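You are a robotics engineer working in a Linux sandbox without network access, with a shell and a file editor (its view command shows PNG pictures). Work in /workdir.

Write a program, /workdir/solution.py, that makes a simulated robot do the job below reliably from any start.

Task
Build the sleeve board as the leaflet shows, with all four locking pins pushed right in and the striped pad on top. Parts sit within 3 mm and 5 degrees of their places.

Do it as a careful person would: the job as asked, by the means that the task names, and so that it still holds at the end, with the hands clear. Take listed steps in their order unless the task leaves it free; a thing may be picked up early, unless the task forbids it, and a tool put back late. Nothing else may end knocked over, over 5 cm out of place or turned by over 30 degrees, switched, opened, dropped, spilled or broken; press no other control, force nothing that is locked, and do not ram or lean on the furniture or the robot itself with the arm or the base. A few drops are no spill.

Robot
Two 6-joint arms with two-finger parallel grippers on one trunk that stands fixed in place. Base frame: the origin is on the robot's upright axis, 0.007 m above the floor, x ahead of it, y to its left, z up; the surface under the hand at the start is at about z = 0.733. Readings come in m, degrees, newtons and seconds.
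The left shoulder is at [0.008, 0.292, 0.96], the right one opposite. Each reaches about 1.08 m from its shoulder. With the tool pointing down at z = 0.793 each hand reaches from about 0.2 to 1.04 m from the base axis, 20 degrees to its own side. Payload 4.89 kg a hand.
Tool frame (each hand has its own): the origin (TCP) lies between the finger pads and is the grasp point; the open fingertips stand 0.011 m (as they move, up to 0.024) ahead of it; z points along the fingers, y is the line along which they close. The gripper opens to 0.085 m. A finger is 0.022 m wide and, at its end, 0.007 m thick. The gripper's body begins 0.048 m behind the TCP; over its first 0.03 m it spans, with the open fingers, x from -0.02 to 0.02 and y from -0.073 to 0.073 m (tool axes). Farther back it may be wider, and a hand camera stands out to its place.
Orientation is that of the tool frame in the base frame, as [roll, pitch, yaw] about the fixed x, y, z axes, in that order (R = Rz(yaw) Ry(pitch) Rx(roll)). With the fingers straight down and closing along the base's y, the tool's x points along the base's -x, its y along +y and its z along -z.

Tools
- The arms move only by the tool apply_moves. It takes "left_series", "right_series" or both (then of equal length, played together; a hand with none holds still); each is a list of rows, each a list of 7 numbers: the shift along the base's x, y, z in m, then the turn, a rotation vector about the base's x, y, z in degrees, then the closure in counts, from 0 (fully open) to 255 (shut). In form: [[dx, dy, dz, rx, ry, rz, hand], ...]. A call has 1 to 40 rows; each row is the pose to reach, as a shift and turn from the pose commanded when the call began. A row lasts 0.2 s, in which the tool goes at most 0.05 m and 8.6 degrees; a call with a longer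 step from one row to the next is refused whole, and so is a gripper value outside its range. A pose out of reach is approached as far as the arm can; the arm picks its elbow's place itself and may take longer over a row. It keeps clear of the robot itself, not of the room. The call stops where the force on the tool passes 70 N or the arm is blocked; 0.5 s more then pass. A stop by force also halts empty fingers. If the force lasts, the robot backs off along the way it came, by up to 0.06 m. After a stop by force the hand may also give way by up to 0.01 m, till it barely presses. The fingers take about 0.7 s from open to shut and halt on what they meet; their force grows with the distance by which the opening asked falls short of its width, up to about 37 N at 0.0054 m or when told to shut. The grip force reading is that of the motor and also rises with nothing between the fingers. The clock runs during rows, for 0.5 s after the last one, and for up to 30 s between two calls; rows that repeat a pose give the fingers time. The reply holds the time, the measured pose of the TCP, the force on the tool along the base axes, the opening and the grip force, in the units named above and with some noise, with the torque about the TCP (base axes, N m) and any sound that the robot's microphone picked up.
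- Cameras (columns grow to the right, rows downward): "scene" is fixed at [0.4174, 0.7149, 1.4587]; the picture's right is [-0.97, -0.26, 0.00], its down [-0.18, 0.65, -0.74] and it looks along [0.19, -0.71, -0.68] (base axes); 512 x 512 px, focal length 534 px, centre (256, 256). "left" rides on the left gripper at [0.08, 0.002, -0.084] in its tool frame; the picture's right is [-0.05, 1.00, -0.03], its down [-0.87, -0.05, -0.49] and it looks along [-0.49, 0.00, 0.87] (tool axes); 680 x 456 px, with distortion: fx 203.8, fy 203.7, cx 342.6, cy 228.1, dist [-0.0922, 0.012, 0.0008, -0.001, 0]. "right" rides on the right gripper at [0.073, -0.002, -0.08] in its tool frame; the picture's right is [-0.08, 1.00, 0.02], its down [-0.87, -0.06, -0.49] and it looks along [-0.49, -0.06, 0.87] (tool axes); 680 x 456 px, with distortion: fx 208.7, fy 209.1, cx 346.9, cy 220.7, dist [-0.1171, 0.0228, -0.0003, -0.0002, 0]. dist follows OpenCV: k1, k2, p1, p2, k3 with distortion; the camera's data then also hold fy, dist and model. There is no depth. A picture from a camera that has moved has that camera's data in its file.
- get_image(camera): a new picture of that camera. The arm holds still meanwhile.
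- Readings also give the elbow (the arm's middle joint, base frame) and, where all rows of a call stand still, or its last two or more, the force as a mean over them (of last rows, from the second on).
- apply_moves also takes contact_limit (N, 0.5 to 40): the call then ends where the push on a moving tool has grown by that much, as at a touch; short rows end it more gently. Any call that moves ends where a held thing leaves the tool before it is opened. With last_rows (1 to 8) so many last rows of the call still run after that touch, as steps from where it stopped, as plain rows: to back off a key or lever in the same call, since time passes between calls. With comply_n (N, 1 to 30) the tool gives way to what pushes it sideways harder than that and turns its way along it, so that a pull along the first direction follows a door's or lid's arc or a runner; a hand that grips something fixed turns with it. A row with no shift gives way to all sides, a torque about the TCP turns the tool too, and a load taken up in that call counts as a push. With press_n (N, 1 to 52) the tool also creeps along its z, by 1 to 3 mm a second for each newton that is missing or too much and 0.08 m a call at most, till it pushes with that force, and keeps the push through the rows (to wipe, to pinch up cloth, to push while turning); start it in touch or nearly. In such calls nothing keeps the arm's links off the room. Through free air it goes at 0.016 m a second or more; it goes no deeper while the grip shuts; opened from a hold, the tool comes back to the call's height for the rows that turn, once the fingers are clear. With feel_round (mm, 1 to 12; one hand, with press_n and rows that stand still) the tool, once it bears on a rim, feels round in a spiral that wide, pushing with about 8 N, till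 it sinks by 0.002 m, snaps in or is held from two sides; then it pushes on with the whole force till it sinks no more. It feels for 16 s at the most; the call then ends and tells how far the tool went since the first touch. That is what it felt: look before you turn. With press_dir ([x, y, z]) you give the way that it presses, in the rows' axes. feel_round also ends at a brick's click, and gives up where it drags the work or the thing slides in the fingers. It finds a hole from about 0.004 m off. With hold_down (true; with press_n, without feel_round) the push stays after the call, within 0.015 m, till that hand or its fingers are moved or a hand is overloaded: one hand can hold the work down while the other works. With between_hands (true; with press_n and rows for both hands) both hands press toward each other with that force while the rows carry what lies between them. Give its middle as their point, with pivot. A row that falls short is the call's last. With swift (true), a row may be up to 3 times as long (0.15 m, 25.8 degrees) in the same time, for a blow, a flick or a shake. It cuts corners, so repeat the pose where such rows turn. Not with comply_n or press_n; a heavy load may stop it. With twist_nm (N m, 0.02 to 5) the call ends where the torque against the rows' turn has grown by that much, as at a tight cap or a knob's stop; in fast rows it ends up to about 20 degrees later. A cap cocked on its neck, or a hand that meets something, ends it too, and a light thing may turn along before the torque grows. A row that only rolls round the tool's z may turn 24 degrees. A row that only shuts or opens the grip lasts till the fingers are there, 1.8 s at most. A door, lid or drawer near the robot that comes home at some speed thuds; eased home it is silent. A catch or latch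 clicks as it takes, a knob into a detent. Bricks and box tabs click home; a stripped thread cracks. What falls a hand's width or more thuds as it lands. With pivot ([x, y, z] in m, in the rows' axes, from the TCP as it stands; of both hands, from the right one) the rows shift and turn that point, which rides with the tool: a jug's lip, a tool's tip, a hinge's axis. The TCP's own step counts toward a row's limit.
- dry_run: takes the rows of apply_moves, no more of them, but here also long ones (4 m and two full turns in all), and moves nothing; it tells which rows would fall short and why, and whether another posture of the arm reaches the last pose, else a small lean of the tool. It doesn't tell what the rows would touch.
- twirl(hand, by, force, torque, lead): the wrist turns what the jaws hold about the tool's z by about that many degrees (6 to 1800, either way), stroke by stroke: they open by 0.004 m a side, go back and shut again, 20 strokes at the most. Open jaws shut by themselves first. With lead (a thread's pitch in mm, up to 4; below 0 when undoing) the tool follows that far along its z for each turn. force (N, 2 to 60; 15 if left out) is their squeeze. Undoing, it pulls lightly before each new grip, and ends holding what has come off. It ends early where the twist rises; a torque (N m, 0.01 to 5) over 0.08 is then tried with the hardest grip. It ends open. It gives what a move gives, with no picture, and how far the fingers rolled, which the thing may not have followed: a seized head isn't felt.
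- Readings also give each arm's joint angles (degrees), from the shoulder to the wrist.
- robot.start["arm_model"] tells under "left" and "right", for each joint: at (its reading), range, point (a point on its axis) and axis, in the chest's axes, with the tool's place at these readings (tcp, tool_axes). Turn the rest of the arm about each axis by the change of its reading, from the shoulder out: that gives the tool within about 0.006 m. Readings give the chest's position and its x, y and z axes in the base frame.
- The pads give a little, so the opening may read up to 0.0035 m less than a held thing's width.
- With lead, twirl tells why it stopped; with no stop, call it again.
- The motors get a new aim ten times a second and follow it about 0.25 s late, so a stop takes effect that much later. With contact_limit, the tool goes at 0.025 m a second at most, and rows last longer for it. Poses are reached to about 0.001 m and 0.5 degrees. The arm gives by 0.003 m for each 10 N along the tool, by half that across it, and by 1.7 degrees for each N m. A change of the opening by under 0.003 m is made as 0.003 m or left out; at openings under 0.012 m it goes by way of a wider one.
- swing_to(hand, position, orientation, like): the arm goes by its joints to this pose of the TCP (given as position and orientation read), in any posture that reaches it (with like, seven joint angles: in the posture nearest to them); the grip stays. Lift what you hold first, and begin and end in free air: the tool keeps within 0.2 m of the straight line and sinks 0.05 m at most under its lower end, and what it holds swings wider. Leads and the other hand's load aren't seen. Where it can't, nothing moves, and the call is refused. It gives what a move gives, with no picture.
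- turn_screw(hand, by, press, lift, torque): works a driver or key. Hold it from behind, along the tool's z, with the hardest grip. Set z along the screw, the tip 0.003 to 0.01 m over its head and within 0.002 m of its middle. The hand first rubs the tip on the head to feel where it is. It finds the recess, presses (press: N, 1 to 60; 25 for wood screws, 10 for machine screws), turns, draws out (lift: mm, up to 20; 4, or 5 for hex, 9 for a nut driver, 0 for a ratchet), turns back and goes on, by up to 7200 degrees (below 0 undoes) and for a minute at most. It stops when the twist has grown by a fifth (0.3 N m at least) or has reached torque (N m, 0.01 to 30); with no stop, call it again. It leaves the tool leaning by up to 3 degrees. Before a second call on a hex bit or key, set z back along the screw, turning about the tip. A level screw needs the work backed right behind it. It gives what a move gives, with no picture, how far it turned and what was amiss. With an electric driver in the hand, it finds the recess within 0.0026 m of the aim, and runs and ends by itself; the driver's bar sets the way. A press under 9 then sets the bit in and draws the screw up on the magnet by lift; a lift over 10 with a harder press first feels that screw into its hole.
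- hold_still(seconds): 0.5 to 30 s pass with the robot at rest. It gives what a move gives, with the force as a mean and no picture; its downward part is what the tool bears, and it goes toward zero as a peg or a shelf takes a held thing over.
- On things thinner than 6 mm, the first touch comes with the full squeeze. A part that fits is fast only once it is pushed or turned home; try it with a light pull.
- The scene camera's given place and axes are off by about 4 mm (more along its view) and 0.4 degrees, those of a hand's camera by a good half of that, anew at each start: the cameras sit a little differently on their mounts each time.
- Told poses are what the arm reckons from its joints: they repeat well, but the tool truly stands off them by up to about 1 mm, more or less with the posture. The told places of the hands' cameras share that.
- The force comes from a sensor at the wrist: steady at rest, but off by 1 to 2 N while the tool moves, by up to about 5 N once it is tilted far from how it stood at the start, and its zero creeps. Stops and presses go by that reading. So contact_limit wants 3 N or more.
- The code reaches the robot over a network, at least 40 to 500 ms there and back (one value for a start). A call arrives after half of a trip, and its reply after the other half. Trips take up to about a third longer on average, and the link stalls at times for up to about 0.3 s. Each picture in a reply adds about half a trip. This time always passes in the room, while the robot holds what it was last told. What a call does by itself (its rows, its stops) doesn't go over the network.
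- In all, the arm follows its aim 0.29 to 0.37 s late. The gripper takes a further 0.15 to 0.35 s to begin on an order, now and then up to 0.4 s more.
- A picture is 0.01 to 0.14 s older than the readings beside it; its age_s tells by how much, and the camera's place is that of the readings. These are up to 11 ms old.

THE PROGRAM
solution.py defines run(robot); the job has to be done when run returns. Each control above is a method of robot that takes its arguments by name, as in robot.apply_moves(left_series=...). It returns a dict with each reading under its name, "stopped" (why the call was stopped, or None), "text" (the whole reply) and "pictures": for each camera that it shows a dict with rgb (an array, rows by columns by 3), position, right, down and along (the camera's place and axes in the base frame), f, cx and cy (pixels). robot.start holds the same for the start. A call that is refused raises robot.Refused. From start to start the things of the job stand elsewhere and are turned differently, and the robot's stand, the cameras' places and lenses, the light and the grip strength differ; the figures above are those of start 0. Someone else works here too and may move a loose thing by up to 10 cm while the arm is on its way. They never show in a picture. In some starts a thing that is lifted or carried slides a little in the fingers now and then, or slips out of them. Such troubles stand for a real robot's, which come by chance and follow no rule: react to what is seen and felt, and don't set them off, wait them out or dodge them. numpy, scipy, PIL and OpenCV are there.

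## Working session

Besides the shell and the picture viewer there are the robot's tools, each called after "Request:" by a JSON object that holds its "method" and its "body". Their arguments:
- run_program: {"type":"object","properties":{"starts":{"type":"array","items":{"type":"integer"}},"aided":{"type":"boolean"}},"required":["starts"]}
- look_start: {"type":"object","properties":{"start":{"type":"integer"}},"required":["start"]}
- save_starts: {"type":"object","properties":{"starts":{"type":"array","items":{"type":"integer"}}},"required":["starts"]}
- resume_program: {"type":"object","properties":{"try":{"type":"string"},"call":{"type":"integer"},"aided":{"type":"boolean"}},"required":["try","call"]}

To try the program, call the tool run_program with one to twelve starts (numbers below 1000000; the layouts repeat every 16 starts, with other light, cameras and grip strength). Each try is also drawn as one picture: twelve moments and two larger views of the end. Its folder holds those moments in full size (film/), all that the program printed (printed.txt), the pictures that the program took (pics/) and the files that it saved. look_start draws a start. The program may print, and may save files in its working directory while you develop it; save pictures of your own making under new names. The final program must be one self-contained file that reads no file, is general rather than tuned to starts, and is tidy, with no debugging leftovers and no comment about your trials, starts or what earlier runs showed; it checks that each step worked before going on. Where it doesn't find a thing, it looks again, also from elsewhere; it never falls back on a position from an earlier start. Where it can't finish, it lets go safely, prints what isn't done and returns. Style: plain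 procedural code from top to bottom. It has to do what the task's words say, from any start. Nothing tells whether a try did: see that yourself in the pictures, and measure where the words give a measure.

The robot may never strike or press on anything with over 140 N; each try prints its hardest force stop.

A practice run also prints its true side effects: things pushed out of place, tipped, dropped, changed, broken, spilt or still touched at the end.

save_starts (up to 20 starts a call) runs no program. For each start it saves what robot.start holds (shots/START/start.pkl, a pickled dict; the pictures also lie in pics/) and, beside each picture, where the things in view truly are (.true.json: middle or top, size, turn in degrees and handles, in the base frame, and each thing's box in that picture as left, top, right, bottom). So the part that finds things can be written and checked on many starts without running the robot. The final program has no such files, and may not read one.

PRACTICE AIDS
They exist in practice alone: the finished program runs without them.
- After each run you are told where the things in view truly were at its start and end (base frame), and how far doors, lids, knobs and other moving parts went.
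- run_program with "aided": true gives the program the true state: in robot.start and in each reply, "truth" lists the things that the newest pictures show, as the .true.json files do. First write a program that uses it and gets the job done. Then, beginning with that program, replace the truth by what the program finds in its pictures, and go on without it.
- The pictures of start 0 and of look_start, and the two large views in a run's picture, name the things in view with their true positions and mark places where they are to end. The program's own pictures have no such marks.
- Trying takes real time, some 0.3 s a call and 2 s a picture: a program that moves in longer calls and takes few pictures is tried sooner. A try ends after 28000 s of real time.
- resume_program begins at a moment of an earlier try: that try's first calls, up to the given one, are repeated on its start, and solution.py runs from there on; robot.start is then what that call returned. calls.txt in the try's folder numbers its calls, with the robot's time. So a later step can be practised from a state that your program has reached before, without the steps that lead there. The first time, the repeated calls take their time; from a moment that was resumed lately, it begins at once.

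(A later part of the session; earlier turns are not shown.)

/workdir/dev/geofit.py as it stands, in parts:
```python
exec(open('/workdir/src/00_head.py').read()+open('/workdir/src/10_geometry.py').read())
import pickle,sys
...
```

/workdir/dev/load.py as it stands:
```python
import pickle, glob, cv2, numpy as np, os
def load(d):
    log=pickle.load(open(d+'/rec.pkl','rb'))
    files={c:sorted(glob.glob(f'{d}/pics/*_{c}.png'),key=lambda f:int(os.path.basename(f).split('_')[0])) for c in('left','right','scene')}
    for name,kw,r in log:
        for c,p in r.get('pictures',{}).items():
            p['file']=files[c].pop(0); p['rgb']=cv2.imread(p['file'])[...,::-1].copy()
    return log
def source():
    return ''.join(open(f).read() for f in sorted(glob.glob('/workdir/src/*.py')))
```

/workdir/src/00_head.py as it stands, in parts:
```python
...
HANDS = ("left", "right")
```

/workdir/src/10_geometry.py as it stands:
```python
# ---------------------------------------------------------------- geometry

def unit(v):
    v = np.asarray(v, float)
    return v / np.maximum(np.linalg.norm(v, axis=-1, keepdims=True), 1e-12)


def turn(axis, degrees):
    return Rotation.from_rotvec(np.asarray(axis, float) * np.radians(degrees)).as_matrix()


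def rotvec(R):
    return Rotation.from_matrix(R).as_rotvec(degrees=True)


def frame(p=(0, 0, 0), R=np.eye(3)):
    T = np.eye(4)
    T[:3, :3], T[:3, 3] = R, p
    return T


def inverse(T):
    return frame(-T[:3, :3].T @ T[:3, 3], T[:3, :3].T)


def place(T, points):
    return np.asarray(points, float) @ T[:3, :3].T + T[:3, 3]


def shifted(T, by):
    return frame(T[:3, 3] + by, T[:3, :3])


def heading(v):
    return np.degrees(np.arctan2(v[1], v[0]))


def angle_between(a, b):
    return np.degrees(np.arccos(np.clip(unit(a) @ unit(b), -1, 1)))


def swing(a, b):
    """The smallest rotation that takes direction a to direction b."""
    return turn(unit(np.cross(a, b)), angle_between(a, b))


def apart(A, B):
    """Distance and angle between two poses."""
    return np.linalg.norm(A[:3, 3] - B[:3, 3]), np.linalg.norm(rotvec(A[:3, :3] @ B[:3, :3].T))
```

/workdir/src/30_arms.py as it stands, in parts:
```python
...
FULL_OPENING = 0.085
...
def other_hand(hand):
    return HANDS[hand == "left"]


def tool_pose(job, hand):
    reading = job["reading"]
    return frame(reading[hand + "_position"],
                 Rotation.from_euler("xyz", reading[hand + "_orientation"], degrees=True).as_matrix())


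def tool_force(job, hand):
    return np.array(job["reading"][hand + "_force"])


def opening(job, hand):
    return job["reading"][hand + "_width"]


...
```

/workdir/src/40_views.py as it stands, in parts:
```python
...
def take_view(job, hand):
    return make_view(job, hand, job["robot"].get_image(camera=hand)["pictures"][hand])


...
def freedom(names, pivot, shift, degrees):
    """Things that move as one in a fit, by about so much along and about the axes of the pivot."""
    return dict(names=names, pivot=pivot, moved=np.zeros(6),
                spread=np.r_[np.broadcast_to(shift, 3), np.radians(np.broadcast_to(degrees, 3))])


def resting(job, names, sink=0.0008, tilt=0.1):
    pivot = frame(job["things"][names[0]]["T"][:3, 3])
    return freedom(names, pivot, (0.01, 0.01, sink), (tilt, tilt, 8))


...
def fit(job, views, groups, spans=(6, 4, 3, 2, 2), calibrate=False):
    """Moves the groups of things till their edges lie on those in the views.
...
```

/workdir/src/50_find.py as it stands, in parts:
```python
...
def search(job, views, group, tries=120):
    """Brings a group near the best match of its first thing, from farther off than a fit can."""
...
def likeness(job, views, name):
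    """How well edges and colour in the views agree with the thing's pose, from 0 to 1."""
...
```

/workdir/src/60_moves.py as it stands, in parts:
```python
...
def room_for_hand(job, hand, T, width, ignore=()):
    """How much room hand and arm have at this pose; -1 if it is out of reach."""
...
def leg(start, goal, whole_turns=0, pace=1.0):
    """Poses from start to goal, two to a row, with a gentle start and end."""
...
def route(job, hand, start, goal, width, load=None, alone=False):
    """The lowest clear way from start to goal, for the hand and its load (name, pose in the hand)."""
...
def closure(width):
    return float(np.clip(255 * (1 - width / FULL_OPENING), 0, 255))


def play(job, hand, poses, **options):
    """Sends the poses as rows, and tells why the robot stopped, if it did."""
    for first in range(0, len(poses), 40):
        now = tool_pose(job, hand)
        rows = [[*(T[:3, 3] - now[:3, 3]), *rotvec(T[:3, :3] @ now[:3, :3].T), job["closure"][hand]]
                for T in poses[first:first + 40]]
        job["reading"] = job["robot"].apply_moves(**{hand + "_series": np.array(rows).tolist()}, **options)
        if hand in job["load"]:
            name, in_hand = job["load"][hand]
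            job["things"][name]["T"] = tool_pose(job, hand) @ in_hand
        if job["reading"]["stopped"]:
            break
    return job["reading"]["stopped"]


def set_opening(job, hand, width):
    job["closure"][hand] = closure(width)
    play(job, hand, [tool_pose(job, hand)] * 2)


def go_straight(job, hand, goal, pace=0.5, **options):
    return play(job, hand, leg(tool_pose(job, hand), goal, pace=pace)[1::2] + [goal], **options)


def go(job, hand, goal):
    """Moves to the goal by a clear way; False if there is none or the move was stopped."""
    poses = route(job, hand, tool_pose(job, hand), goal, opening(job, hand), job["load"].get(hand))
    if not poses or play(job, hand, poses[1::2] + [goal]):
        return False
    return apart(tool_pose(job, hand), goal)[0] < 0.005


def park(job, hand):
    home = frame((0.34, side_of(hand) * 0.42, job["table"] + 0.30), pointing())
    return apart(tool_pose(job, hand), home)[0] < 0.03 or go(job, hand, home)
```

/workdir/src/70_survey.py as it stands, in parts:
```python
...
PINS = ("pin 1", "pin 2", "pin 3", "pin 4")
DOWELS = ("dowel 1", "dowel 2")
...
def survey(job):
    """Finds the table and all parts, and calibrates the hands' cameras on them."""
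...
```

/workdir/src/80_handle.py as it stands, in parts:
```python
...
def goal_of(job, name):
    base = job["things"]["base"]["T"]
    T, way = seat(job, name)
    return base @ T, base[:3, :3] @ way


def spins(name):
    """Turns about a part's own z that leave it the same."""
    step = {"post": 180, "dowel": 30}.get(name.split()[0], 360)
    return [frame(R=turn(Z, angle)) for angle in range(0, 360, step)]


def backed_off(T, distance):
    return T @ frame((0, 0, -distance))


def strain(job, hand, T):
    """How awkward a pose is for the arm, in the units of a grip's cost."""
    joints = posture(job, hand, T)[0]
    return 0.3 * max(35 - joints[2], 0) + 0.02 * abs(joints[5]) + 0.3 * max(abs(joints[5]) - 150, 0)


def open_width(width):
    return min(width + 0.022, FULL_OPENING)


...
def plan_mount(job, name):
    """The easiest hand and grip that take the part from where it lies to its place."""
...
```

```bash
cd /workdir && export OPENBLAS_NUM_THREADS=1 && cat runs/007_start0/printed.txt | head -60; python3 dev/replay.py calls 007_start0 36 62; python3 dev/replay.py pics 007_start0 39 46 48
```

```text
True 0.7320527562687835 1.0658988638811795 {'left': array([ 2.01, -2.15, -5.22, -0.1 , -4.14, -0.32]), 'right': array([-2.36,  1.07, -0.8 , -0.4 , -4.52,  1.19])} ['base', 'holder', 'arm', 'rest', 'post', 'pad', 'knee', 'pin 1', 'pin 2', 'pin 3', 'pin 4', 'dowel 1', 'dowel 2']
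post call 36 ('left', array([-0.,  0., -1.]))
 refit [-1.85 -0.11 -1.34] [ 0.01 -0.05  0.12]
 like 0.811965811965812
 open 0.05610876364419774 0.0564
None
 width 0.034108763644197744 0.034 37.1 [-0.9  0.3 -0.3]
 in hand [0.21 0.44 0.46] [-0.42 -0.3   0.07]
 base [-0.12 -0.99  0.42] [-0.01  0.   -0.05]
 like 0.68 0.97
 in hand [-0.66 -0.04 -0.26] [0.18 0.44 0.07]
 base [ 0.12  0.72 -0.04] [-0.01 -0.01  0.07]
 like 0.68 0.90
 f0 [-0.4 -0.2 -2.1]
  aim -17.1 at -19.9 [-0.3 -0.2  5.4] None 
  aim -13.3 at -19.8 [ 0.  -0.3  2.8] stopped in row 3 (left hand): the force on the tool changed by as much as was asked; the commanded pose now lies on the row's line, as far along as the tool got 
  aim -9.5 at -19.7 [ 0.2 -0.6  2.9] stopped in row 3 (left hand): the force on the tool changed by as much as was asked; the commanded pose now lies on the row's line, as far along as the tool got 
  aim -5.8 at -19.5 [ 0.5 -0.6  3. ] stopped in row 3 (left hand): the force on the tool changed by as much as was asked; the commanded pose now lies on the row's line, as far along as the tool got 
  aim -2.0 at -19.4 [-0.5 -0.8  3.7] stopped in row 2 (left hand): the force on the tool changed by as much as was asked; the commanded pose now lies on the row's line, as far along as the tool got 
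  aim 0.0 at -19.5 [ 0.  -0.3  2.3] stopped in row 2 (left hand): the force on the tool changed by as much as was asked; the commanded pose now lies on the row's line, as far along as the tool got 
  aim 2.0 at -19.3 [-0.2 -0.8  2.4] stopped in row 2 (left hand): the force on the tool changed by as much as was asked; the commanded pose now lies on the row's line, as far along as the tool got 
 in hand [-0.3   0.36  0.01] [ 0.43 -0.92  0.08]
 base [-0.   -0.12  0.07] [-0.   -0.02  0.02]
 like 0.75 0.98
 seated [-2.01  0.03 19.25] [ 0.33 -1.34  0.22]
knee call 60 ('right', array([ 0.,  0., -1.]))
 refit [ 0.39  1.46 -0.87] [0.53 0.53 0.12]
 like 0.8873239436619719
 open 0.05610876364419774 0.0564
None
 width 0.034108763644197744 0.034 36.6 [-1.2 -0.8 -0.4]
real 126 s, cpu 40 s
Traceback (most recent call last):
  File "solution.py", line 1148, in run
    _run(rec)
    ~~~~^^^^^
  File "solution.py", line 1123, in run
    for name in ('post','knee',*PINS[:2],'arm',*PINS[2:],*DOWELS,'pad'): mount(job,name)
                                                                         ~~~~~^^^^^^^^^^
  File "solution.py", line 1105, in mount
    else: raise Exception('no way')
          ^^^^^^^^^^^^^^^^^^^^^^^^^
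Exception: no way
36 apply  106.9 r n14 [0.3399, -0.4207, 1.0312] F[-0.2, 0.1, -0.6] w0.0851    
37 apply  108.2 l n2 [0.3389, 0.42, 1.0297] F[0.0, 0.1, -0.6] w0.0851    
38 apply  111.5 l n12 [0.5189, 0.0531, 0.8784] F[-0.9, 0.1, -0.4] w0.0851    
39 get_i left     
40 apply  113.8 l n2 [0.519, 0.0532, 0.8785] F[-1.0, 0.3, -0.5] w0.0564    
41 apply  115.3 l n3 [0.5198, 0.0514, 0.8677] F[-0.4, 0.1, -0.8] w0.0564    
42 apply  117.6 l n4 [0.5197, 0.052, 0.8372] F[-0.6, 0.5, -0.4] w0.0564 {'contact_limit': 8}   
43 apply  119.5 l n2 [0.5196, 0.052, 0.8373] F[-0.9, 0.3, -0.3] w0.034    
44 apply  121.2 l n4 [0.5201, 0.0523, 0.8671] F[-0.7, 0.0, -2.2] w0.034    
45 apply  124.3 l n11 [0.6222, 0.0866, 0.8778] F[-0.8, 0.3, -2.5] w0.034    
46 get_i left     
47 apply  126.3 l n3 [0.6236, 0.0862, 0.8653] F[-0.4, -0.1, -1.3] w0.034    
48 get_i left     
49 apply  128.2 l n3 [0.6235, 0.0872, 0.8654] F[-0.4, -0.2, -2.1] w0.034    
50 apply  129.7 l n3 [0.6232, 0.0867, 0.8615] F[-0.7, -0.4, 3.3] w0.034 {'contact_limit': 15}   
51 apply  131.3 l n3 [0.6234, 0.0866, 0.8614] F[-0.4, -0.5, 0.7] w0.034 {'contact_limit': 15} row 3 (left hand): the force on the tool changed by as much  
52 apply  132.8 l n3 [0.6235, 0.0861, 0.8613] F[-0.2, -0.8, 0.8] w0.034 {'contact_limit': 15} row 3 (left hand): the force on the tool changed by as much  
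53 apply  134.2 l n3 [0.6236, 0.0856, 0.8611] F[0.1, -0.8, 0.9] w0.034 {'contact_limit': 15} row 3 (left hand): the force on the tool changed by as much  
54 apply  135.6 l n3 [0.6235, 0.0851, 0.861] F[-0.9, -1.0, 1.6] w0.034 {'contact_limit': 15} row 2 (left hand): the force on the tool changed by as much  
55 apply  137.1 l n3 [0.6233, 0.0856, 0.8611] F[-0.4, -0.5, 0.2] w0.034 {'contact_limit': 15} row 2 (left hand): the force on the tool changed by as much  
56 apply  138.5 l n3 [0.6234, 0.0852, 0.8609] F[-0.6, -1.0, 0.3] w0.034 {'contact_limit': 15} row 2 (left hand): the force on the tool changed by as much  
57 get_i left     
58 apply  140.4 l n2 [0.6235, 0.0853, 0.861] F[-1.0, 0.2, -0.7] w0.0464    
59 apply  142.2 l n5 [0.624, 0.0856, 0.9106] F[-0.5, 0.2, -1.3] w0.0464    
60 apply  146.3 l n14 [0.3405, 0.4196, 1.0325] F[-0.5, -0.2, -0.2] w0.0464    
61 apply  147.6 r n2 [0.34, -0.4206, 1.0312] F[-0.8, 0.1, -0.3] w0.0851    
62 apply  152.3 r n19 [0.5614, 0.3113, 0.8776] F[-1.7, -0.7, -0.7] w0.0851    
```

View /workdir/start0/pics/000_scene.png

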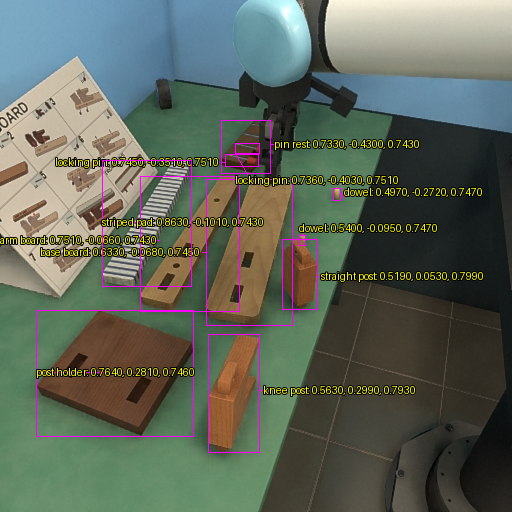

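View /workdir/v/a.png

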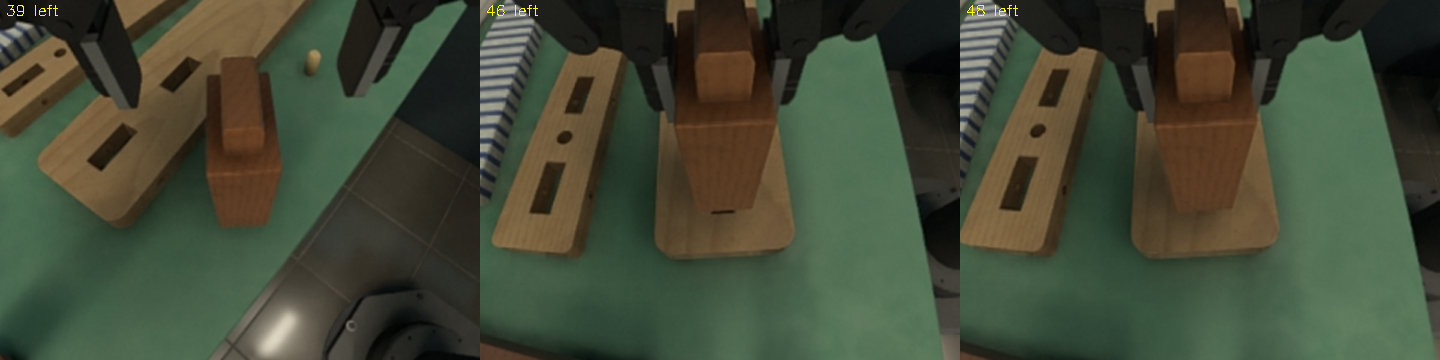

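```bash
cd /workdir && export OPENBLAS_NUM_THREADS=1 && cat > dev/t4.py <<'E'
from t1 import *
L=pickle.load(open(sys.argv[1]+'/rec.pkl','rb'))
job=dict(reading=L[0][2]); cmd={h:tool_pose(job,h) for h in HANDS}
for i,(n,k,r) in enumerate(L):
    if n!='apply_moves': continue
    job['reading']=r
    for h in HANDS:
        if h+'_series' in k:
            row=np.array(k[h+'_series'][-1]); cmd[h]=frame(cmd[h][:3,3]+row[:3],Rotation.from_rotvec(row[3:6],degrees=True).as_matrix()@cmd[h][:3,:3])
            T=tool_pose(job,h)
            if i>20 and i<52: print(i,h[0],'move',row[:3]*1000,'err',(T-cmd[h])[:3,3]*1000,rotvec(T[:3,:3]@cmd[h][:3,:3].T),bool(r['stopped']))
print(L[50][2]['text'])
E
cd /workdir && python3 dev/t4.py runs/007_start0; head -5 runs/007_start0/calls.txt; sed -n 48,50p runs/007_start0/calls.txt
```

```text
21 l move [145.21 104.74  14.56] err [ 0.27 -0.39  0.24] [-0.17  0.17  0.03] False
23 l move [  2.84 -96.63  28.32] err [ 0.24 -0.56  0.42] [ 0.23 -0.02  0.06] False
25 l move [-43.96 116.59 -42.8 ] err [ 0.7  -0.36  0.01] [-0.05 -0.28  0.11] False
27 l move [-265.3   272.7   117.87] err [-0.4  -0.26 -0.26] [ 0.08  0.   -0.06] False
28 r move [ 171.43  261.68 -127.71] err [-0.53 -0.08 -0.39] [ 0.08  0.   -0.24] False
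30 r move [ 145.23 -104.52   13.65] err [-0.16 -0.06 -0.14] [-0.08 -0.14 -0.29] False
32 r move [ 3.15 97.05 28.61] err [-0.41 -0.02 -0.16] [ 0.13 -0.05 -0.29] False
34 r move [ -43.75 -116.47  -42.61] err [-0.37  0.35  0.35] [ 0.18 -0.14  0.11] False
36 r move [-275.8  -138.9   119.65] err [-0.47 -0.35 -0.5 ] [-0.03 -0.2  -0.25] False
37 l move [0. 0. 0.] err [-0.4  -0.36 -0.06] [ 0.08  0.   -0.06] False
38 l move [ 179.82 -366.94 -151.1 ] err [-0.22 -0.32 -0.26] [-0.    0.09 -0.04] False
40 l move [0. 0. 0.] err [-0.12 -0.22 -0.16] [-0.07  0.17  0.06] False
41 l move [  1.02  -1.56 -11.24] err [-0.34 -0.46  0.27] [-0.07 -0.14 -0.03] False
42 l move [  0.2    0.22 -30.44] err [-0.65 -0.08  0.21] [-0.16 -0.02 -0.12] False
43 l move [0. 0. 0.] err [-0.75 -0.08  0.31] [-0.23  0.05 -0.02] False
44 l move [ 0.  0. 30.] err [-0.25  0.22  0.11] [-0.23  0.05 -0.12] False
45 l move [102.83  34.44  10.71] err [-0.98  0.09  0.09] [ 0.09 -0.05  0.01] False
47 l move [  0.62   0.25 -12.03] err [-0.19 -0.56 -0.38] [ 0.03 -0.33  0.27] False
49 l move [-0.42  0.93 -0.34] err [ 0.13 -0.5   0.06] [-0.09 -0.04  0.22] False
50 l move [-0.32 -0.06 -6.7 ] err [ 0.15 -0.93  2.87] [0.   0.07 0.17] False
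51 l move [-0.02  0.44 -6.57] err [ 0.37 -1.47  9.34] [0.19 0.28 0.13] True
clock: 129.7
left_position: [0.6232, 0.0867, 0.8615]
left_orientation: [-179.7, -0.3, 93.3]
left_force: [-0.7, -0.4, 3.3]
left_ft_torque: [0.09, 0.06, 0.03]
left_width: 0.034
left_grasp_force: 36.6
left_joint angles: [18.9, 30.9, 0.0, 93.3, 123.7, 90.2, -67.9]
left_elbow: [0.2641, 0.3432, 1.3249]
right_position: [0.3399, -0.4206, 1.0312]
right_orientation: [180.0, -0.1, 179.7]
right_force: [-0.4, -0.1, -0.7]
right_ft_torque: [0.04, -0.05, -0.01]
right_width: 0.0851
right_grasp_force: 0.1
right_joint angles: [-28.7, -35.1, 0.0, 130.1, 94.9, 90.0, -28.3]
right_elbow: [-0.1511, -0.2971, 1.3081]
left joints allow a turn about the tool's z of: [100.0, -240.0]
chest position: [0.0001, 0.0, 0.9599]
chest axes: [[1.0, 0.0, 0.0001], [0.0, 1.0, 0.0], [-0.0001, 0.0, 1.0]]
1 3.3 s apply_moves
2 5.6 s apply_moves
3 5.8 s get_image
4 8.2 s apply_moves
5 8.5 s get_image
48 126.5 s get_image
49 128.2 s apply_moves
50 129.7 s apply_moves
```

```bash
cd /workdir && cat > solution.py <<'E'
import numpy as np
def brief(r):
    print(r['clock'], r['left_position'], r['left_orientation'], r['left_force'], r['left_ft_torque'], r['left_width'], r['stopped'], [l for l in r['text'].split('\n') if not l.startswith(('left_','right_','chest','clock'))], [k for k in r if not k.startswith(('left_','right_','chest'))])
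def run(robot):
    brief(robot.start)
    r=robot.apply_moves(left_series=[[0,0,0,0,0,0,255]]*2, press_n=15, feel_round=4); brief(r)
    r=robot.apply_moves(left_series=[[0,0,0,0,0,0,255]]*2); brief(r)
    print([ (t['name'],t['centre'],t['yaw'],t.get('tilt')) for t in robot.get_image(camera='left')['truth']])
    r=robot.apply_moves(left_series=[[0,0,0,0,0,0,255]]*10, press_n=30); brief(r)
    r=robot.apply_moves(left_series=[[0,0,0,0,0,0,255]]*2); brief(r)
    r=robot.apply_moves(left_series=[[0,0,0,0,0,0,110]]*2); brief(r)
    r=robot.apply_moves(left_series=[[0,0,0.02,0,0,0,110],[0,0,0.04,0,0,0,110]]); brief(r)
    print([ (t['name'],t['centre'],t['yaw'],t.get('tilt')) for t in robot.get_image(camera='left')['truth']])
E
```

```text
(no output)
```

Request:
{"method": "resume_program", "body": {"try": "007_start0", "call": 49, "aided": true}}

```text
start 0: the program ran to its end; ended at 144 s after 8 calls; force stops 0; side effects: the hand isn't clear of sb post; picture: runs/008_start0/film.png
truly, at the start (base frame, m): base board middle [0.633, -0.068, 0.745], turned -87.0 degrees; straight post middle [0.519, 0.053, 0.799], turned 129.0 degrees; knee post middle [0.563, 0.299, 0.793], turned -90.0 degrees; arm board middle [0.751, -0.066, 0.743], turned -93.0 degrees; locking pin middle [0.745, -0.351, 0.751], turned -99.0 degrees; locking pin middle [0.736, -0.403, 0.751], turned -99.0 degrees; locking pin middle [0.728, -0.456, 0.751], turned -99.0 degrees; locking pin middle [0.72, -0.509, 0.751], turned -99.0 degrees; dowel middle [0.54, -0.095, 0.747], turned 176.0 degrees; dowel middle [0.497, -0.272, 0.747], turned 139.0 degrees; striped pad middle [0.863, -0.101, 0.743], turned -87.0 degrees; pin rest middle [0.733, -0.43, 0.743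], turned -99.0 degrees; post holder middle [0.764, 0.281, 0.746], turned -97.0 degrees
truly, at the end (base frame, m): base board middle [0.633, -0.068, 0.745], turned -87.0 degrees; straight post middle [0.624, 0.087, 0.803], turned 93.0 degrees; knee post middle [0.563, 0.299, 0.793], turned -90.0 degrees; arm board middle [0.751, -0.066, 0.743], turned -93.0 degrees; locking pin middle [0.745, -0.351, 0.751], turned -99.0 degrees; locking pin middle [0.736, -0.403, 0.751], turned -99.0 degrees; locking pin middle [0.728, -0.456, 0.751], turned -99.0 degrees; locking pin middle [0.72, -0.509, 0.751], turned -99.0 degrees; dowel middle [0.54, -0.095, 0.747], turned 176.0 degrees; dowel middle [0.497, -0.272, 0.747], turned 139.0 degrees; striped pad middle [0.863, -0.101, 0.743], turned -87.0 degrees; post holder middle [0.764, 0.281, 0.746], turned -97.0 degrees; sleeve board leaflet middle [1.029, -0.055, 0.866], turned -92.0 degrees
 [100.0, -240.0]"] ['stopped', 'text', 'clock', "left joints allow a turn about the tool's z of", 'truth', 'pictures']
[('base board', [0.633, -0.068, 0.745], -87.0, 0), ('straight post', [0.624, 0.087, 0.803], 93.0, 0), ('knee post', [0.563, 0.299, 0.793], -90.0, 13), ('arm board', [0.751, -0.066, 0.743], -93.0, 0), ('locking pin', [0.745, -0.351, 0.751], -99.0, 90), ('locking pin', [0.736, -0.403, 0.751], -99.0, 90), ('locking pin', [0.728, -0.456, 0.751], -99.0, 90), ('locking pin', [0.72, -0.509, 0.751], -99.0, 90), ('dowel', [0.54, -0.095, 0.747], 176.0, 0), ('dowel', [0.497, -0.272, 0.747], 139.0, 0), ('striped pad', [0.863, -0.101, 0.743], -87.0, 0), ('post holder', [0.764, 0.281, 0.746], -97.0, 0), ('sleeve board leaflet', [1.029, -0.055, 0.866], -92.0, 0)]
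138.3 [0.624, 0.0859, 0.8403] [-179.8, 0.3, 93.4] [-7.6, 3.0, 27.8] [0.05, 0.08, 0.01] 0.034 None ["left joints allow a turn about the tool's z of: [100.0, -240.0]"] ['stopped', 'text', 'clock', "left joints allow a turn about the tool's z of", 'truth', 'pictures']
139.6 [0.624, 0.0859, 0.8403] [-179.8, 0.3, 93.4] [-8.1, 3.3, 28.1] [-0.1, 0.11, 0.14] 0.034 None ["left joints allow a turn about the tool's z of: [100.0, -240.0]"] ['stopped', 'text', 'clock', "left joints allow a turn about the tool's z of", 'truth', 'pictures']
142.1 [0.6244, 0.0859, 0.8404] [-179.5, 0.3, 93.4] [-0.5, -0.3, -0.1] [0.05, -0.07, 0.0] 0.0485 None ["left joints allow a turn about the tool's z of: [100.0, -240.0]"] ['stopped', 'text', 'clock', "left joints allow a turn about the tool's z of", 'truth', 'pictures']
143.4 [0.6245, 0.086, 0.8675] [-179.6, 0.4, 93.4] [0.0, 0.5, -0.7] [-0.05, 0.01, 0.0] 0.0485 None ["left joints allow a turn about the tool's z of: [100.0, -240.0]"] ['stopped', 'text', 'clock', "left joints allow a turn about the tool's z of", 'truth', 'pictures']
[('base board', [0.633, -0.068, 0.745], -87.0, 0), ('straight post', [0.624, 0.087, 0.803], 93.0, 0), ('knee post', [0.563, 0.299, 0.793], -90.0, 13), ('arm board', [0.751, -0.066, 0.743], -93.0, 0), ('locking pin', [0.745, -0.351, 0.751], -99.0, 90), ('locking pin', [0.736, -0.403, 0.751], -99.0, 90), ('locking pin', [0.728, -0.456, 0.751], -99.0, 90), ('locking pin', [0.72, -0.509, 0.751], -99.0, 90), ('dowel', [0.54, -0.095, 0.747], 176.0, 0), ('dowel', [0.497, -0.272, 0.747], 139.0, 0), ('striped pad', [0.863, -0.101, 0.743], -87.0, 0), ('post holder', [0.764, 0.281, 0.746], -97.0, 0), ('sleeve board leaflet', [1.029, -0.055, 0.866], -92.0, 0)]
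```

```bash
cd /workdir && head -3 runs/008_start0/printed.txt | cut -c1-700; python3 - <<'E'
import json,glob
t=json.load(open(glob.glob('/workdir/shots/0/pics/*scene*.true.json')[0]))
print(t if isinstance(t,dict) and len(str(t))<900 else str(t)[:900])
E
```

```text
128.2 [0.6234, 0.0872, 0.8656] [-179.5, -0.1, 93.3] [-0.4, -0.2, -2.1] [0.04, -0.07, 0.01] 0.034 None ["left joints allow a turn about the tool's z of: [100.0, -240.0]"] ['stopped', 'text', 'clock', "left joints allow a turn about the tool's z of", 'truth', 'pictures', 'arm_model']
133.8 [0.6242, 0.086, 0.8405] [-179.6, 0.3, 93.2] [-0.3, -0.1, 0.9] [0.04, -0.08, 0.02] 0.034 stopped in row 2 (left hand): it sank and bears again, or is held from two sides; the commanded pose is now the measured one ["left joints allow a turn about the tool's z of: [100.0, -240.0]", 'the left tool went since the first touch: [0.0007, -0.0008, -0.0208]', 'stopped in row 2 (left hand): it sank and bears again, or is held from two sides; the commanded pose is now the measured one'] ['stopped', 'text', 'clock', "left joints allow a turn about the tool's z of", 'the left tool went since the first touch', 'stopped in row 2 (left hand)', 'truth', 'pictures']
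135.1 [0.6242, 0.086, 0.8405] [-179.6, 0.3, 93.2] [-0.4, -0.5, -0.2] [0.05, -0.08, 0.0] 0.034 None ["left joints allow a turn about the tool's z of: [100.0, -240.0]"] ['stopped', 'text', 'clock', "left joints allow a turn about the tool's z of", 'truth', 'pictures']
{'time_s': 0.0, 'things': [{'name': 'base board', 'centre': [0.633, -0.068, 0.745], 'size': [0.405, 0.096, 0.025], 'yaw': -87.0, 'tilt': 0, 'foot_top_z': [0.733, 0.757], 'box': [206, 179, 292, 325]}, {'name': 'straight post', 'centre': [0.519, 0.053, 0.799], 'size': [0.06, 0.034, 0.132], 'yaw': 129.0, 'tilt': 0, 'foot_top_z': [0.733, 0.865], 'box': [282, 239, 317, 309]}, {'name': 'knee post', 'centre': [0.563, 0.299, 0.793], 'size': [0.136, 0.034, 0.132], 'yaw': -90.0, 'tilt': 13, 'foot_top_z': [0.712, 0.873], 'box': [208, 334, 259, 452]}, {'name': 'arm board', 'centre': [0.751, -0.066, 0.743], 'size': [0.405, 0.064, 0.021], 'yaw': -93.0, 'tilt': 0, 'foot_top_z': [0.733, 0.754], 'box': [140, 176, 239, 311]}, {'name': 'locking pin', 'centre': [0.745, -0.351, 0.751], 'size': [0.017, 0.017, 0.085], 'yaw': -99.0, 'tilt': 90, 'foot_top_z': [0.742, 0.759], 'box': [225, 154, 258, 166]}, {'name'
```

```bash
cd /workdir && cat runs/008_start0/calls.txt | tail -12
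cat > dev/harness.py <<'E'


# ---- dev harness (not part of the final program)
import pickle as _pickle, time as _time, zlib as _zlib, base64 as _b64
np.set_printoptions(precision=1, suppress=True, linewidth=200)
class _Rec:
    def __init__(s, robot):
        s._r = robot; s.start = robot.start; s.Refused = robot.Refused; s.log = [('start', {}, s._strip(robot.start))]; s.truth = robot.start.get('truth')
    def _strip(s, r):
        r = dict(r); r['pictures'] = {k: {a: b for a, b in v.items() if a != 'rgb'} for k, v in r.get('pictures', {}).items()}; return r
    def __getattr__(s, name):
        def call(**kw):
            try:
                r = getattr(s._r, name)(**kw)
            except s._r.Refused as e:
                s.log.append((name, kw, {'refused': str(e)})); print('REFUSED', name, e); raise
            s.log.append((name, kw, s._strip(r))); s.truth = r.get('truth', s.truth)
            return r
        return call
_SNAPS = {}; _LINES = []
def say(*a):
    _LINES.append('%d ' % (_FIRST + len(REC.log) - 1) + ' '.join('%.4g' % x if isinstance(x, float) else str(x) for x in a))
def diff(A, B):
    D = inverse(A) @ B
    return '%s %s' % (D[:3, 3] * 1000, rotvec(D[:3, :3]))
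def _snap(job, tag):
    _SNAPS[_FIRST + len(REC.log) - 1] = (tag, _zlib.compress(_pickle.dumps({k: v for k, v in job.items() if k not in ('robot', 'reading')})))
def _trace(fname, snap=False):
    inner = globals().get(fname)
    if not inner: return
    def outer(job, *a, **k):
        short = [x for x in a if isinstance(x, (str, int))]
        if snap: _snap(job, (fname, *short)); say('>>', fname, *short)
        r = inner(job, *a, **k)
        say('  ', fname, *short, '->', r if isinstance(r, (bool, np.bool_, str, float, type(None))) else type(r).__name__)
        return r
    globals()[fname] = outer
exec(_TRACES)
_run = run
def run(robot):
    global REC
    REC = rec = _Rec(robot); t0 = _time.time(); c0 = _time.process_time()
    try:
        if _STATE:
            job = _pickle.loads(_zlib.decompress(_b64.b64decode(_STATE))); job.update(robot=rec, reading=rec.start)
            globals().get('resume', build)(job)
        else:
            _run(rec)
    finally:
        _pickle.dump(rec.log, open('rec.pkl', 'wb')); _pickle.dump(dict(first=_FIRST, snaps=_SNAPS), open('snaps.pkl', 'wb'))
        open('trace.txt', 'w').write('\n'.join(_LINES) + '\n')
        print('real %.0f s, cpu %.0f s' % (_time.time() - t0, _time.process_time() - c0))
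E
cat > dev/traces.py <<'E'
for _f in ('mount',): _trace(_f, True)
E
cat > dev/make.py <<'E'
"""make.py [final] | [extra.py ...] [run call]  -> solution.py"""
import sys,glob,pickle,base64
a=sys.argv[1:]
src=''.join(open(f).read() for f in sorted(glob.glob('/workdir/src/*.py')))
if a==['final']: open('/workdir/solution.py','w').write(src.rstrip()+'\n'); sys.exit()
while a and a[0].endswith('.py'): src+=open('/workdir/dev/'+a.pop(0)).read()
first,state=0,''
if a:
    d=sorted(glob.glob('/workdir/runs/'+a[0]+'*'))[-1]; first=int(a[1]); tag,blob=pickle.load(open(d+'/snaps.pkl','rb'))['snaps'][first]; state=base64.b64encode(blob).decode(); print(d,tag)
src+=f'\n_FIRST={first}\n_STATE={state!r}\n_TRACES={open("/workdir/dev/traces.py").read()!r}\n'+open('/workdir/dev/harness.py').read()
compile(src,'s','exec'); open('/workdir/solution.py','w').write(src)
E
python3 - <<'E'
import re
p='/workdir/src/60_moves.py'; s=open(p).read()
a=s.index('def play('); b=s.index('def go(job')
s=s[:a]+'''def play(job, hand, poses, **options):
    """Sends the poses as rows, and tells why the robot stopped, if it did."""
    for first in range(0, len(poses), 40):
        aim, batch = job["aim"][hand], poses[first:first + 40]
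        rows = [[*(T[:3, 3] - aim[:3, 3]), *rotvec(T[:3, :3] @ aim[:3, :3].T), job["closure"][hand]]
                for T in batch]
        job["reading"] = job["robot"].apply_moves(**{hand + "_series": np.array(rows).tolist()}, **options)
        stopped, now = job["reading"]["stopped"], tool_pose(job, hand)
        job["aim"][hand] = now if stopped or "press_n" in options else between(batch[-1], now, 0.25)
        if hand in job["load"]:
            name, in_hand = job["load"][hand]
            job["things"][name]["T"] = now @ in_hand
        if stopped:
            break
    return stopped


def set_opening(job, hand, width):
    job["closure"][hand] = closure(width)
    play(job, hand, [job["aim"][hand]] * 2)


def go_straight(job, hand, goal, pace=0.5, **options):
    return play(job, hand, leg(job["aim"][hand], goal, pace=pace)[1::2] + [goal], **options)


'''+s[b:]
s=s.replace('poses = route(job, hand, tool_pose(job, hand), goal','poses = route(job, hand, job["aim"][hand], goal')
open(p,'w').write(s)
p='/workdir/src/10_geometry.py'; s=open(p).read()
s=s.replace('''def apart(A, B):''','''def between(A, B, share):
    return frame(A[:3, 3] + share * (B - A)[:3, 3], turn(rotvec(B[:3, :3] @ A[:3, :3].T), share) @ A[:3, :3])


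def apart(A, B):''')
open(p,'w').write(s)
E
cat > dev/exp2.py <<'E'
def measure(job,hand,name,v):
    tool=tool_pose(job,hand); th=job['things'][name]; T0=th['T'].copy(); B0=job['things']['base']['T'].copy()
    fit(job,[v],[freedom([name],tool@frame((0,0,.01)),(.002,.0005,.002),(.5,2,.7)),resting(job,job['built'],.0003,.05)],(6,4,3,2,2))
    job['load'][hand]=(name,inverse(tool)@th['T'])
    say(' in hand',diff(T0,th['T']),' base',diff(B0,job['things']['base']['T']),' like %.2f %.2f'%(likeness(job,[v],name),likeness(job,[v],'base')))
def why(st): return st and st.split('): ')[-1][:50]
def mount(job,name):
    th=job['things'][name]
    if th['kind'] in('knee','post') and th['T'][2,2]<0: th['T']=th['T']@frame(R=turn(X,180))
    plan=plan_mount(job,name); say(name,plan and (plan['hand'],plan['grip'][:3,2]))
    hand,grip,width=plan['hand'],plan['grip'],plan['width']
    park(job,other_hand(hand)); set_opening(job,hand,FULL_OPENING)
    assert go(job,hand,backed_off(th['T']@grip,.04))
    v=take_view(job,hand); T0=th['T'].copy()
    if th['kind']=='pin': search(job,[v],freedom([name],frame(th['T'][:3,3]),(.002,.002,0),(0,0,5)))
    fit(job,[v],[resting(job,[name],*((.0003,2) if th['kind'] in('knee','pin') else (.0003,.1)))],(6,4,3,2,2)); say(' refit',diff(T0,th['T']),' like',likeness(job,[v],name))
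    set_opening(job,hand,open_width(width))
    go_straight(job,hand,backed_off(th['T']@grip,.03))
    st=go_straight(job,hand,th['T']@grip,contact_limit=8); set_opening(job,hand,0); say(why(st),' width',width,opening(job,hand),job['reading'][hand+'_grasp_force'],tool_force(job,hand))
    job['load'][hand]=(name,inverse(grip))
    go_straight(job,hand,shifted(job['aim'][hand],.03*Z))
    goal,way=goal_of(job,name); u=unit(way)
    for spin in sorted([s for s in spins(name) if room_for_hand(job,hand,goal@s@grip,width,[name])>0],key=lambda s:strain(job,hand,goal@s@grip)):
        if go(job,hand,shifted(goal@spin@grip,-way-.015*u)): break
    else: raise Exception('no way')
    for gap in (.004,.003):
        measure(job,hand,name,take_view(job,hand))
        goal,way=goal_of(job,name); put=goal@spin@inverse(job['load'][hand][1])
        go_straight(job,hand,shifted(put,-way-gap*u))
    job['put']=put; _snap(job,('insert',name))
    f0=tool_force(job,hand); say(' f0',f0); Rb=job['things']['base']['T'][:3,:3]
    def state(st): say('  at',(tool_pose(job,hand)-put)[:3,3]@Rb*1000,'F',(tool_force(job,hand)-f0)@Rb,why(st),job['reading'].get('sound',''))
    d=np.linalg.norm(way)
    if th['kind']=='pin':
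        for k in np.r_[np.linspace(-d*.9,-.002,10),0.001]:
            st=go_straight(job,hand,shifted(put,k*u),contact_limit=4); state(st)
            if st: break
    state(play(job,hand,[job['aim'][hand]]*2,press_n=15,feel_round=4,press_dir=list(u)))
    measure(job,hand,name,take_view(job,hand)); say(' seated',diff(goal_of(job,name)[0]@spin,th['T']))
    assert apart(goal_of(job,name)[0]@spin,th['T'])[0]<.006
    del job['load'][hand]; set_opening(job,hand,width+.012)
    th['T']=goal_of(job,name)[0]; job['built'].append(name)
    go_straight(job,hand,backed_off(job['aim'][hand],.05))
def build(job):
    for name in ('post','knee',*PINS[:2],'arm',*PINS[2:],*DOWELS,'pad'):
        if name not in job['built']: mount(job,name)
    for h in HANDS: park(job,h)
def run(robot):
    job=dict(robot=robot,reading=robot.start,mount={h:np.zeros(6) for h in HANDS},calibrated=set(),things={},table=.74,scale=1.,table_tint={h:[] for h in HANDS},load={},closure={h:0 for h in HANDS},built=['base'])
    job['shoulder']={h:np.array(robot.start['arm_model'][h]['point'][0])+robot.start['chest position'] for h in HANDS}
    job['aim']={h:tool_pose(job,h) for h in HANDS}
    say(survey(job),job['table'],job['scale'],{h:m*1000 for h,m in job['mount'].items()},list(job['things']))
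    build(job)
E
python3 dev/make.py exp2.py
```

```text
46 124.5 s get_image
47 126.3 s apply_moves
48 126.5 s get_image
49 128.2 s apply_moves
50 133.8 s apply_moves
51 135.1 s apply_moves
52 135.3 s get_image
53 138.3 s apply_moves
54 139.6 s apply_moves
55 142.1 s apply_moves
56 143.4 s apply_moves
57 143.6 s get_image
```

Request:
{"method": "run_program", "body": {"starts": [0], "aided": true}}

```text
start 0: the program crashed; ended at 271 s after 97 calls; force stops 0; side effects: sb pin2 is still touched; picture: runs/009_start0/film.png
truly, at the start (base frame, m): base board middle [0.633, -0.068, 0.745], turned -87.0 degrees; straight post middle [0.519, 0.053, 0.799], turned 129.0 degrees; knee post middle [0.563, 0.299, 0.793], turned -90.0 degrees; arm board middle [0.751, -0.066, 0.743], turned -93.0 degrees; locking pin middle [0.745, -0.351, 0.751], turned -99.0 degrees; locking pin middle [0.736, -0.403, 0.751], turned -99.0 degrees; locking pin middle [0.728, -0.456, 0.751], turned -99.0 degrees; locking pin middle [0.72, -0.509, 0.751], turned -99.0 degrees; dowel middle [0.54, -0.095, 0.747], turned 176.0 degrees; dowel middle [0.497, -0.272, 0.747], turned 139.0 degrees; striped pad middle [0.863, -0.101, 0.743], turned -87.0 degrees; pin rest middle [0.733, -0.43, 0.743], turned -99.0 degrees; post holder middle [0.764, 0.281, 0.746], turned -97.0 degrees
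truly, at the end (base frame, m): base board middle [0.691, -0.069, 0.745], turned -105.0 degrees; straight post middle [0.733, 0.08, 0.803], turned 75.0 degrees; knee post middle [0.698, -0.045, 0.803], turned -105.0 degrees; arm board middle [0.774, -0.069, 0.743], turned -105.0 degrees; locking pin middle [0.745, -0.351, 0.751], turned -98.0 degrees; locking pin middle [0.737, -0.403, 0.751], turned -99.0 degrees; locking pin middle [0.647, 0.09, 0.75], turned -88.0 degrees; dowel middle [0.54, -0.095, 0.747], turned 176.0 degrees; striped pad middle [0.873, -0.103, 0.743], turned -93.0 degrees; post holder middle [0.764, 0.281, 0.746], turned -97.0 degrees; sleeve board leaflet middle [1.029, -0.055, 0.866], turned -92.0 degrees
real 253 s, cpu 48 s
Traceback (most recent call last):
  File "solution.py", line 1191, in run
    _run(rec)
    ~~~~^^^^^
  File "solution.py", line 1139, in run
    build(job)
    ~~~~~^^^^^
  File "solution.py", line 1132, in build
    if name not in job['built']: mount(job,name)
                                 ~~~~~^^^^^^^^^^
  File "solution.py", line 1177, in outer
    r = inner(job, *a, **k)
  File "solution.py", line 1126, in mount
    assert apart(goal_of(job,name)[0]@spin,th['T'])[0]<.006
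           ^^^^^^^^^^^^^^^^^^^^^^^^^^^^^^^^^^^^^^^^^^^^^^^^
AssertionError
```

```bash
cd /workdir && cat runs/009_start0/trace.txt; python3 dev/replay.py calls 009_start0 80 97 | grep get_i
```

```text
35 True 0.7322 1.066 {'left': array([ 2.1, -1.9, -5.2, -0.1, -4.5, -0.3]), 'right': array([-2.3,  1.3, -1. , -0.3, -4.9,  1.2])} ['base', 'holder', 'arm', 'rest', 'post', 'pad', 'knee', 'pin 1', 'pin 2', 'pin 3', 'pin 4', 'dowel 1', 'dowel 2']
35 >> mount post
35 post ('left', array([-0.,  0., -1.]))
39  refit [-1.4  0.1 -0.7] [-0.  -0.1  0.1]  like 0.8162
43 None  width 0.03412 0.034 37.4 [-0.5  0.7  0.2]
46  in hand [-0.6  0.3 -0.2] [-0.5 -0.1  0.1]  base [ 0.4 -0.6  0.2] [-0.  0. -0.]  like 0.67 0.97
48  in hand [ 0.3  0.1 -0.5] [ 0.1  0.3 -0.1]  base [-0.5 -0.1 -0. ] [-0. -0.  0.]  like 0.67 0.93
49  f0 [-0.4  0.4 -1.2]
50   at [ 0.7  0.5 -1.2] F [-3.5  1.   7.1] None 
51  in hand [-0.9  0.4  0.8] [ 0.3  0.3 -0.3]  base [-0.9 -0.8  0.1] [-0.   0.  -0.3]  like 0.81 0.96
51  seated [-2.5 -0.4 -0.5] [ 0.   0.2 -0.3]
53    mount post -> None
53 >> mount knee
53 knee ('right', array([ 0., -0., -1.]))
57  refit [ 0.1  1.1 -0.3] [0.4 1.  0.1]  like 0.8545
61 None  width 0.03412 0.034 37 [-1.4 -0.5 -0.3]
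64  in hand [ 1.7  0.  -3.3] [ 0.3  3.4 -0.1]  base [-0.   0.5 -0. ] [-0.  0. -0.]  like 0.77 1.00
66  in hand [ 0.7 -0.  -1.4] [ 0.1 -0.4  0.1]  base [-2.   0.5 -1. ] [0. 0. 0.]  like 0.83 0.80
67  f0 [-0.5 -0.6 -2.8]
68   at [1.2 0.4 0.7] F [-3.5  3.3  6.5] None 
69  in hand [-0.6 -0.2  0.6] [-0.1  0.3 -0.2]  base [-0.5  0.   0.6] [-0.  -0.  -0.8]  like 0.73 1.00
69  seated [ 0.9 -0.1  0.8] [ 0.6  0.6 -0.3]
71    mount knee -> None
71 >> mount pin 1
71 pin 1 ('right', array([ 1. , -0. ,  0.3]))
74  refit [-0.2 -0.2  3. ] [0.7 0.5 0.2]  like 0.9524
78 None  width 0.01706 0.0163 36.6 [-0.3 -0.1  1.6]
81  in hand [1.3 0.3 2.4] [-0.4 -0.7 -0. ]  base [ 0.2  1.1 -0.4] [ 0.   0.  -0.2]  like 0.72 0.82
83  in hand [1.6 0.5 0.8] [ 0.  -3.1  0. ]  base [ 0.1 -0.  -0. ] [ 0. -0.  0.]  like 0.71 0.77
84  f0 [-0.5 -0.6 -0.6]
85   at [  0.5 -57.8  -0.9] F [ 0.4 -0.7 -1.1] None 
86   at [ -0.1 -51.3  -0.9] F [-1.7 -1.5 -3.4] None 
87   at [ -0.  -45.1  -1.3] F [-2.5 -1.7 -2.8] None 
88   at [ -0.3 -39.4  -1.1] F [-2.4 -1.4 -3.3] None 
89   at [ -0.2 -32.8  -1.1] F [-1.5 -1.6 -4.1] None 
90   at [  0.1 -26.6  -0.7] F [ 0.1 -0.7 -4.1] None 
91   at [ -0.1 -20.2  -0. ] F [-1.7 -1.2 -4.7] None 
92   at [  0.7 -14.3  -0.5] F [-1.7 -1.1 -4.7] None 
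93   at [-0.2 -7.9 -0.3] F [-2.3 -1.9 -4. ] None 
94   at [-0.2 -2.5 -0. ] F [-2.5 -1.6 -4.9] None 
95   at [-0.1  1.  -0. ] F [-2.2 -1.  -4.5] None 
96   at [-0.  51.6  0.4] F [-0.5 -1.7 -4.7] None 
97  in hand [0. 0. 0.] [ 0.  0. -0.]  base [ 0.1  0.4 -0. ] [ 0.  -0.   0.4]  like 0.00 0.02
97  seated [-0.5  0.1 52.3] [ 0.5  0.1 -0.2]
81 get_i right     
83 get_i right     
97 get_i right     
```

```bash
cd /workdir && export OPENBLAS_NUM_THREADS=1 && python3 dev/replay.py pics 009_start0 64 69 74 81 83 97
```

```text
(no output)
```

View /workdir/v/a.png

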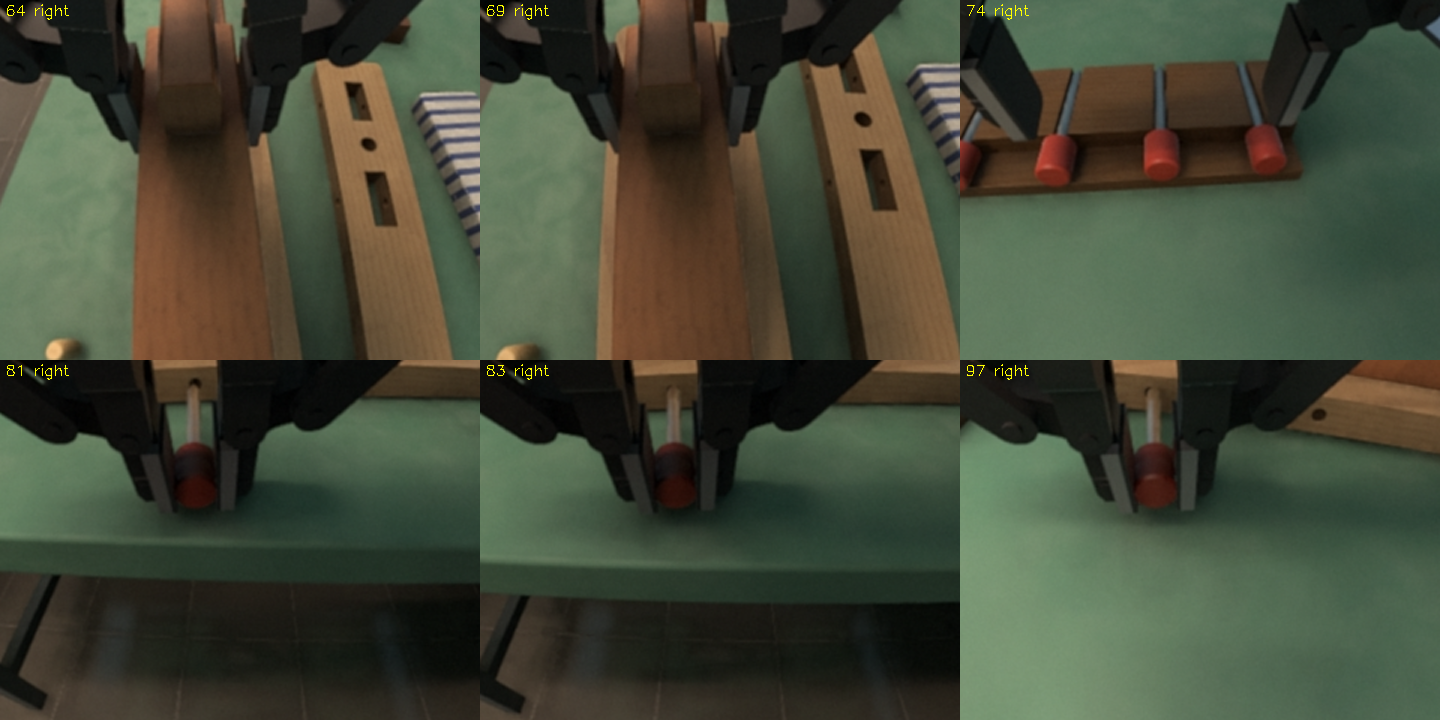

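```bash
cd /workdir
python3 - <<'E'
p='/workdir/src/60_moves.py'; s=open(p).read()
s=s.replace('else between(batch[-1], now, 0.25)','else batch[-1]')
s=s.replace('''        return False
    return apart(tool_pose(job, hand), goal)[0] < 0.005''','''        return False
    job["aim"][hand] = between(goal, tool_pose(job, hand), 0.5)
    return apart(tool_pose(job, hand), goal)[0] < 0.005''')
open(p,'w').write(s)
E
cat > dev/exp3.py <<'E'
def resume(job):
    hand,name='right','pin 1'; put=job['put']; goal,way=goal_of(job,name); u=unit(way); Rb=job['things']['base']['T'][:3,:3]
    play(job,hand,[job['aim'][hand]]*3); f0=tool_force(job,hand)
    def tr(): 
        t=job['robot'].get_image(camera='scene')['truth']; return [(a['centre'],a['yaw'],a['tilt']) for a in t if a['name']=='straight post' or (a['name']=='locking pin' and a['centre'][1]>0)]
    say(tr(),job['things'][name]['T'][:3,2]*57.3,place(job['things'][name]['T'],(0,0,.04*job['scale']))*1000,goal[2,3])
    for i,step in enumerate([2,2,2,2,2,2,3,3,4,5,5,5,5,5,5,5,4,3,2,2,2]):
        f=(tool_force(job,hand)-f0)@Rb
        side=np.clip(np.array([f[0]*.00012,0,(f[2]-1.5)*.0002]),-.0006,.0006)
        st=play(job,hand,[shifted(job['aim'][hand],step*.001*u+Rb@side)]*4)
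        say('  at',(tool_pose(job,hand)-put)[:3,3]@Rb*1000,'F',(tool_force(job,hand)-f0)@Rb,why(st),job['reading'].get('sound',''),tr() if i%4==0 else '')
    take_view(job,hand)
E
python3 dev/make.py exp2.py exp3.py 009 84
```

```text
/workdir/runs/009_start0 ('insert', 'pin 1')
```

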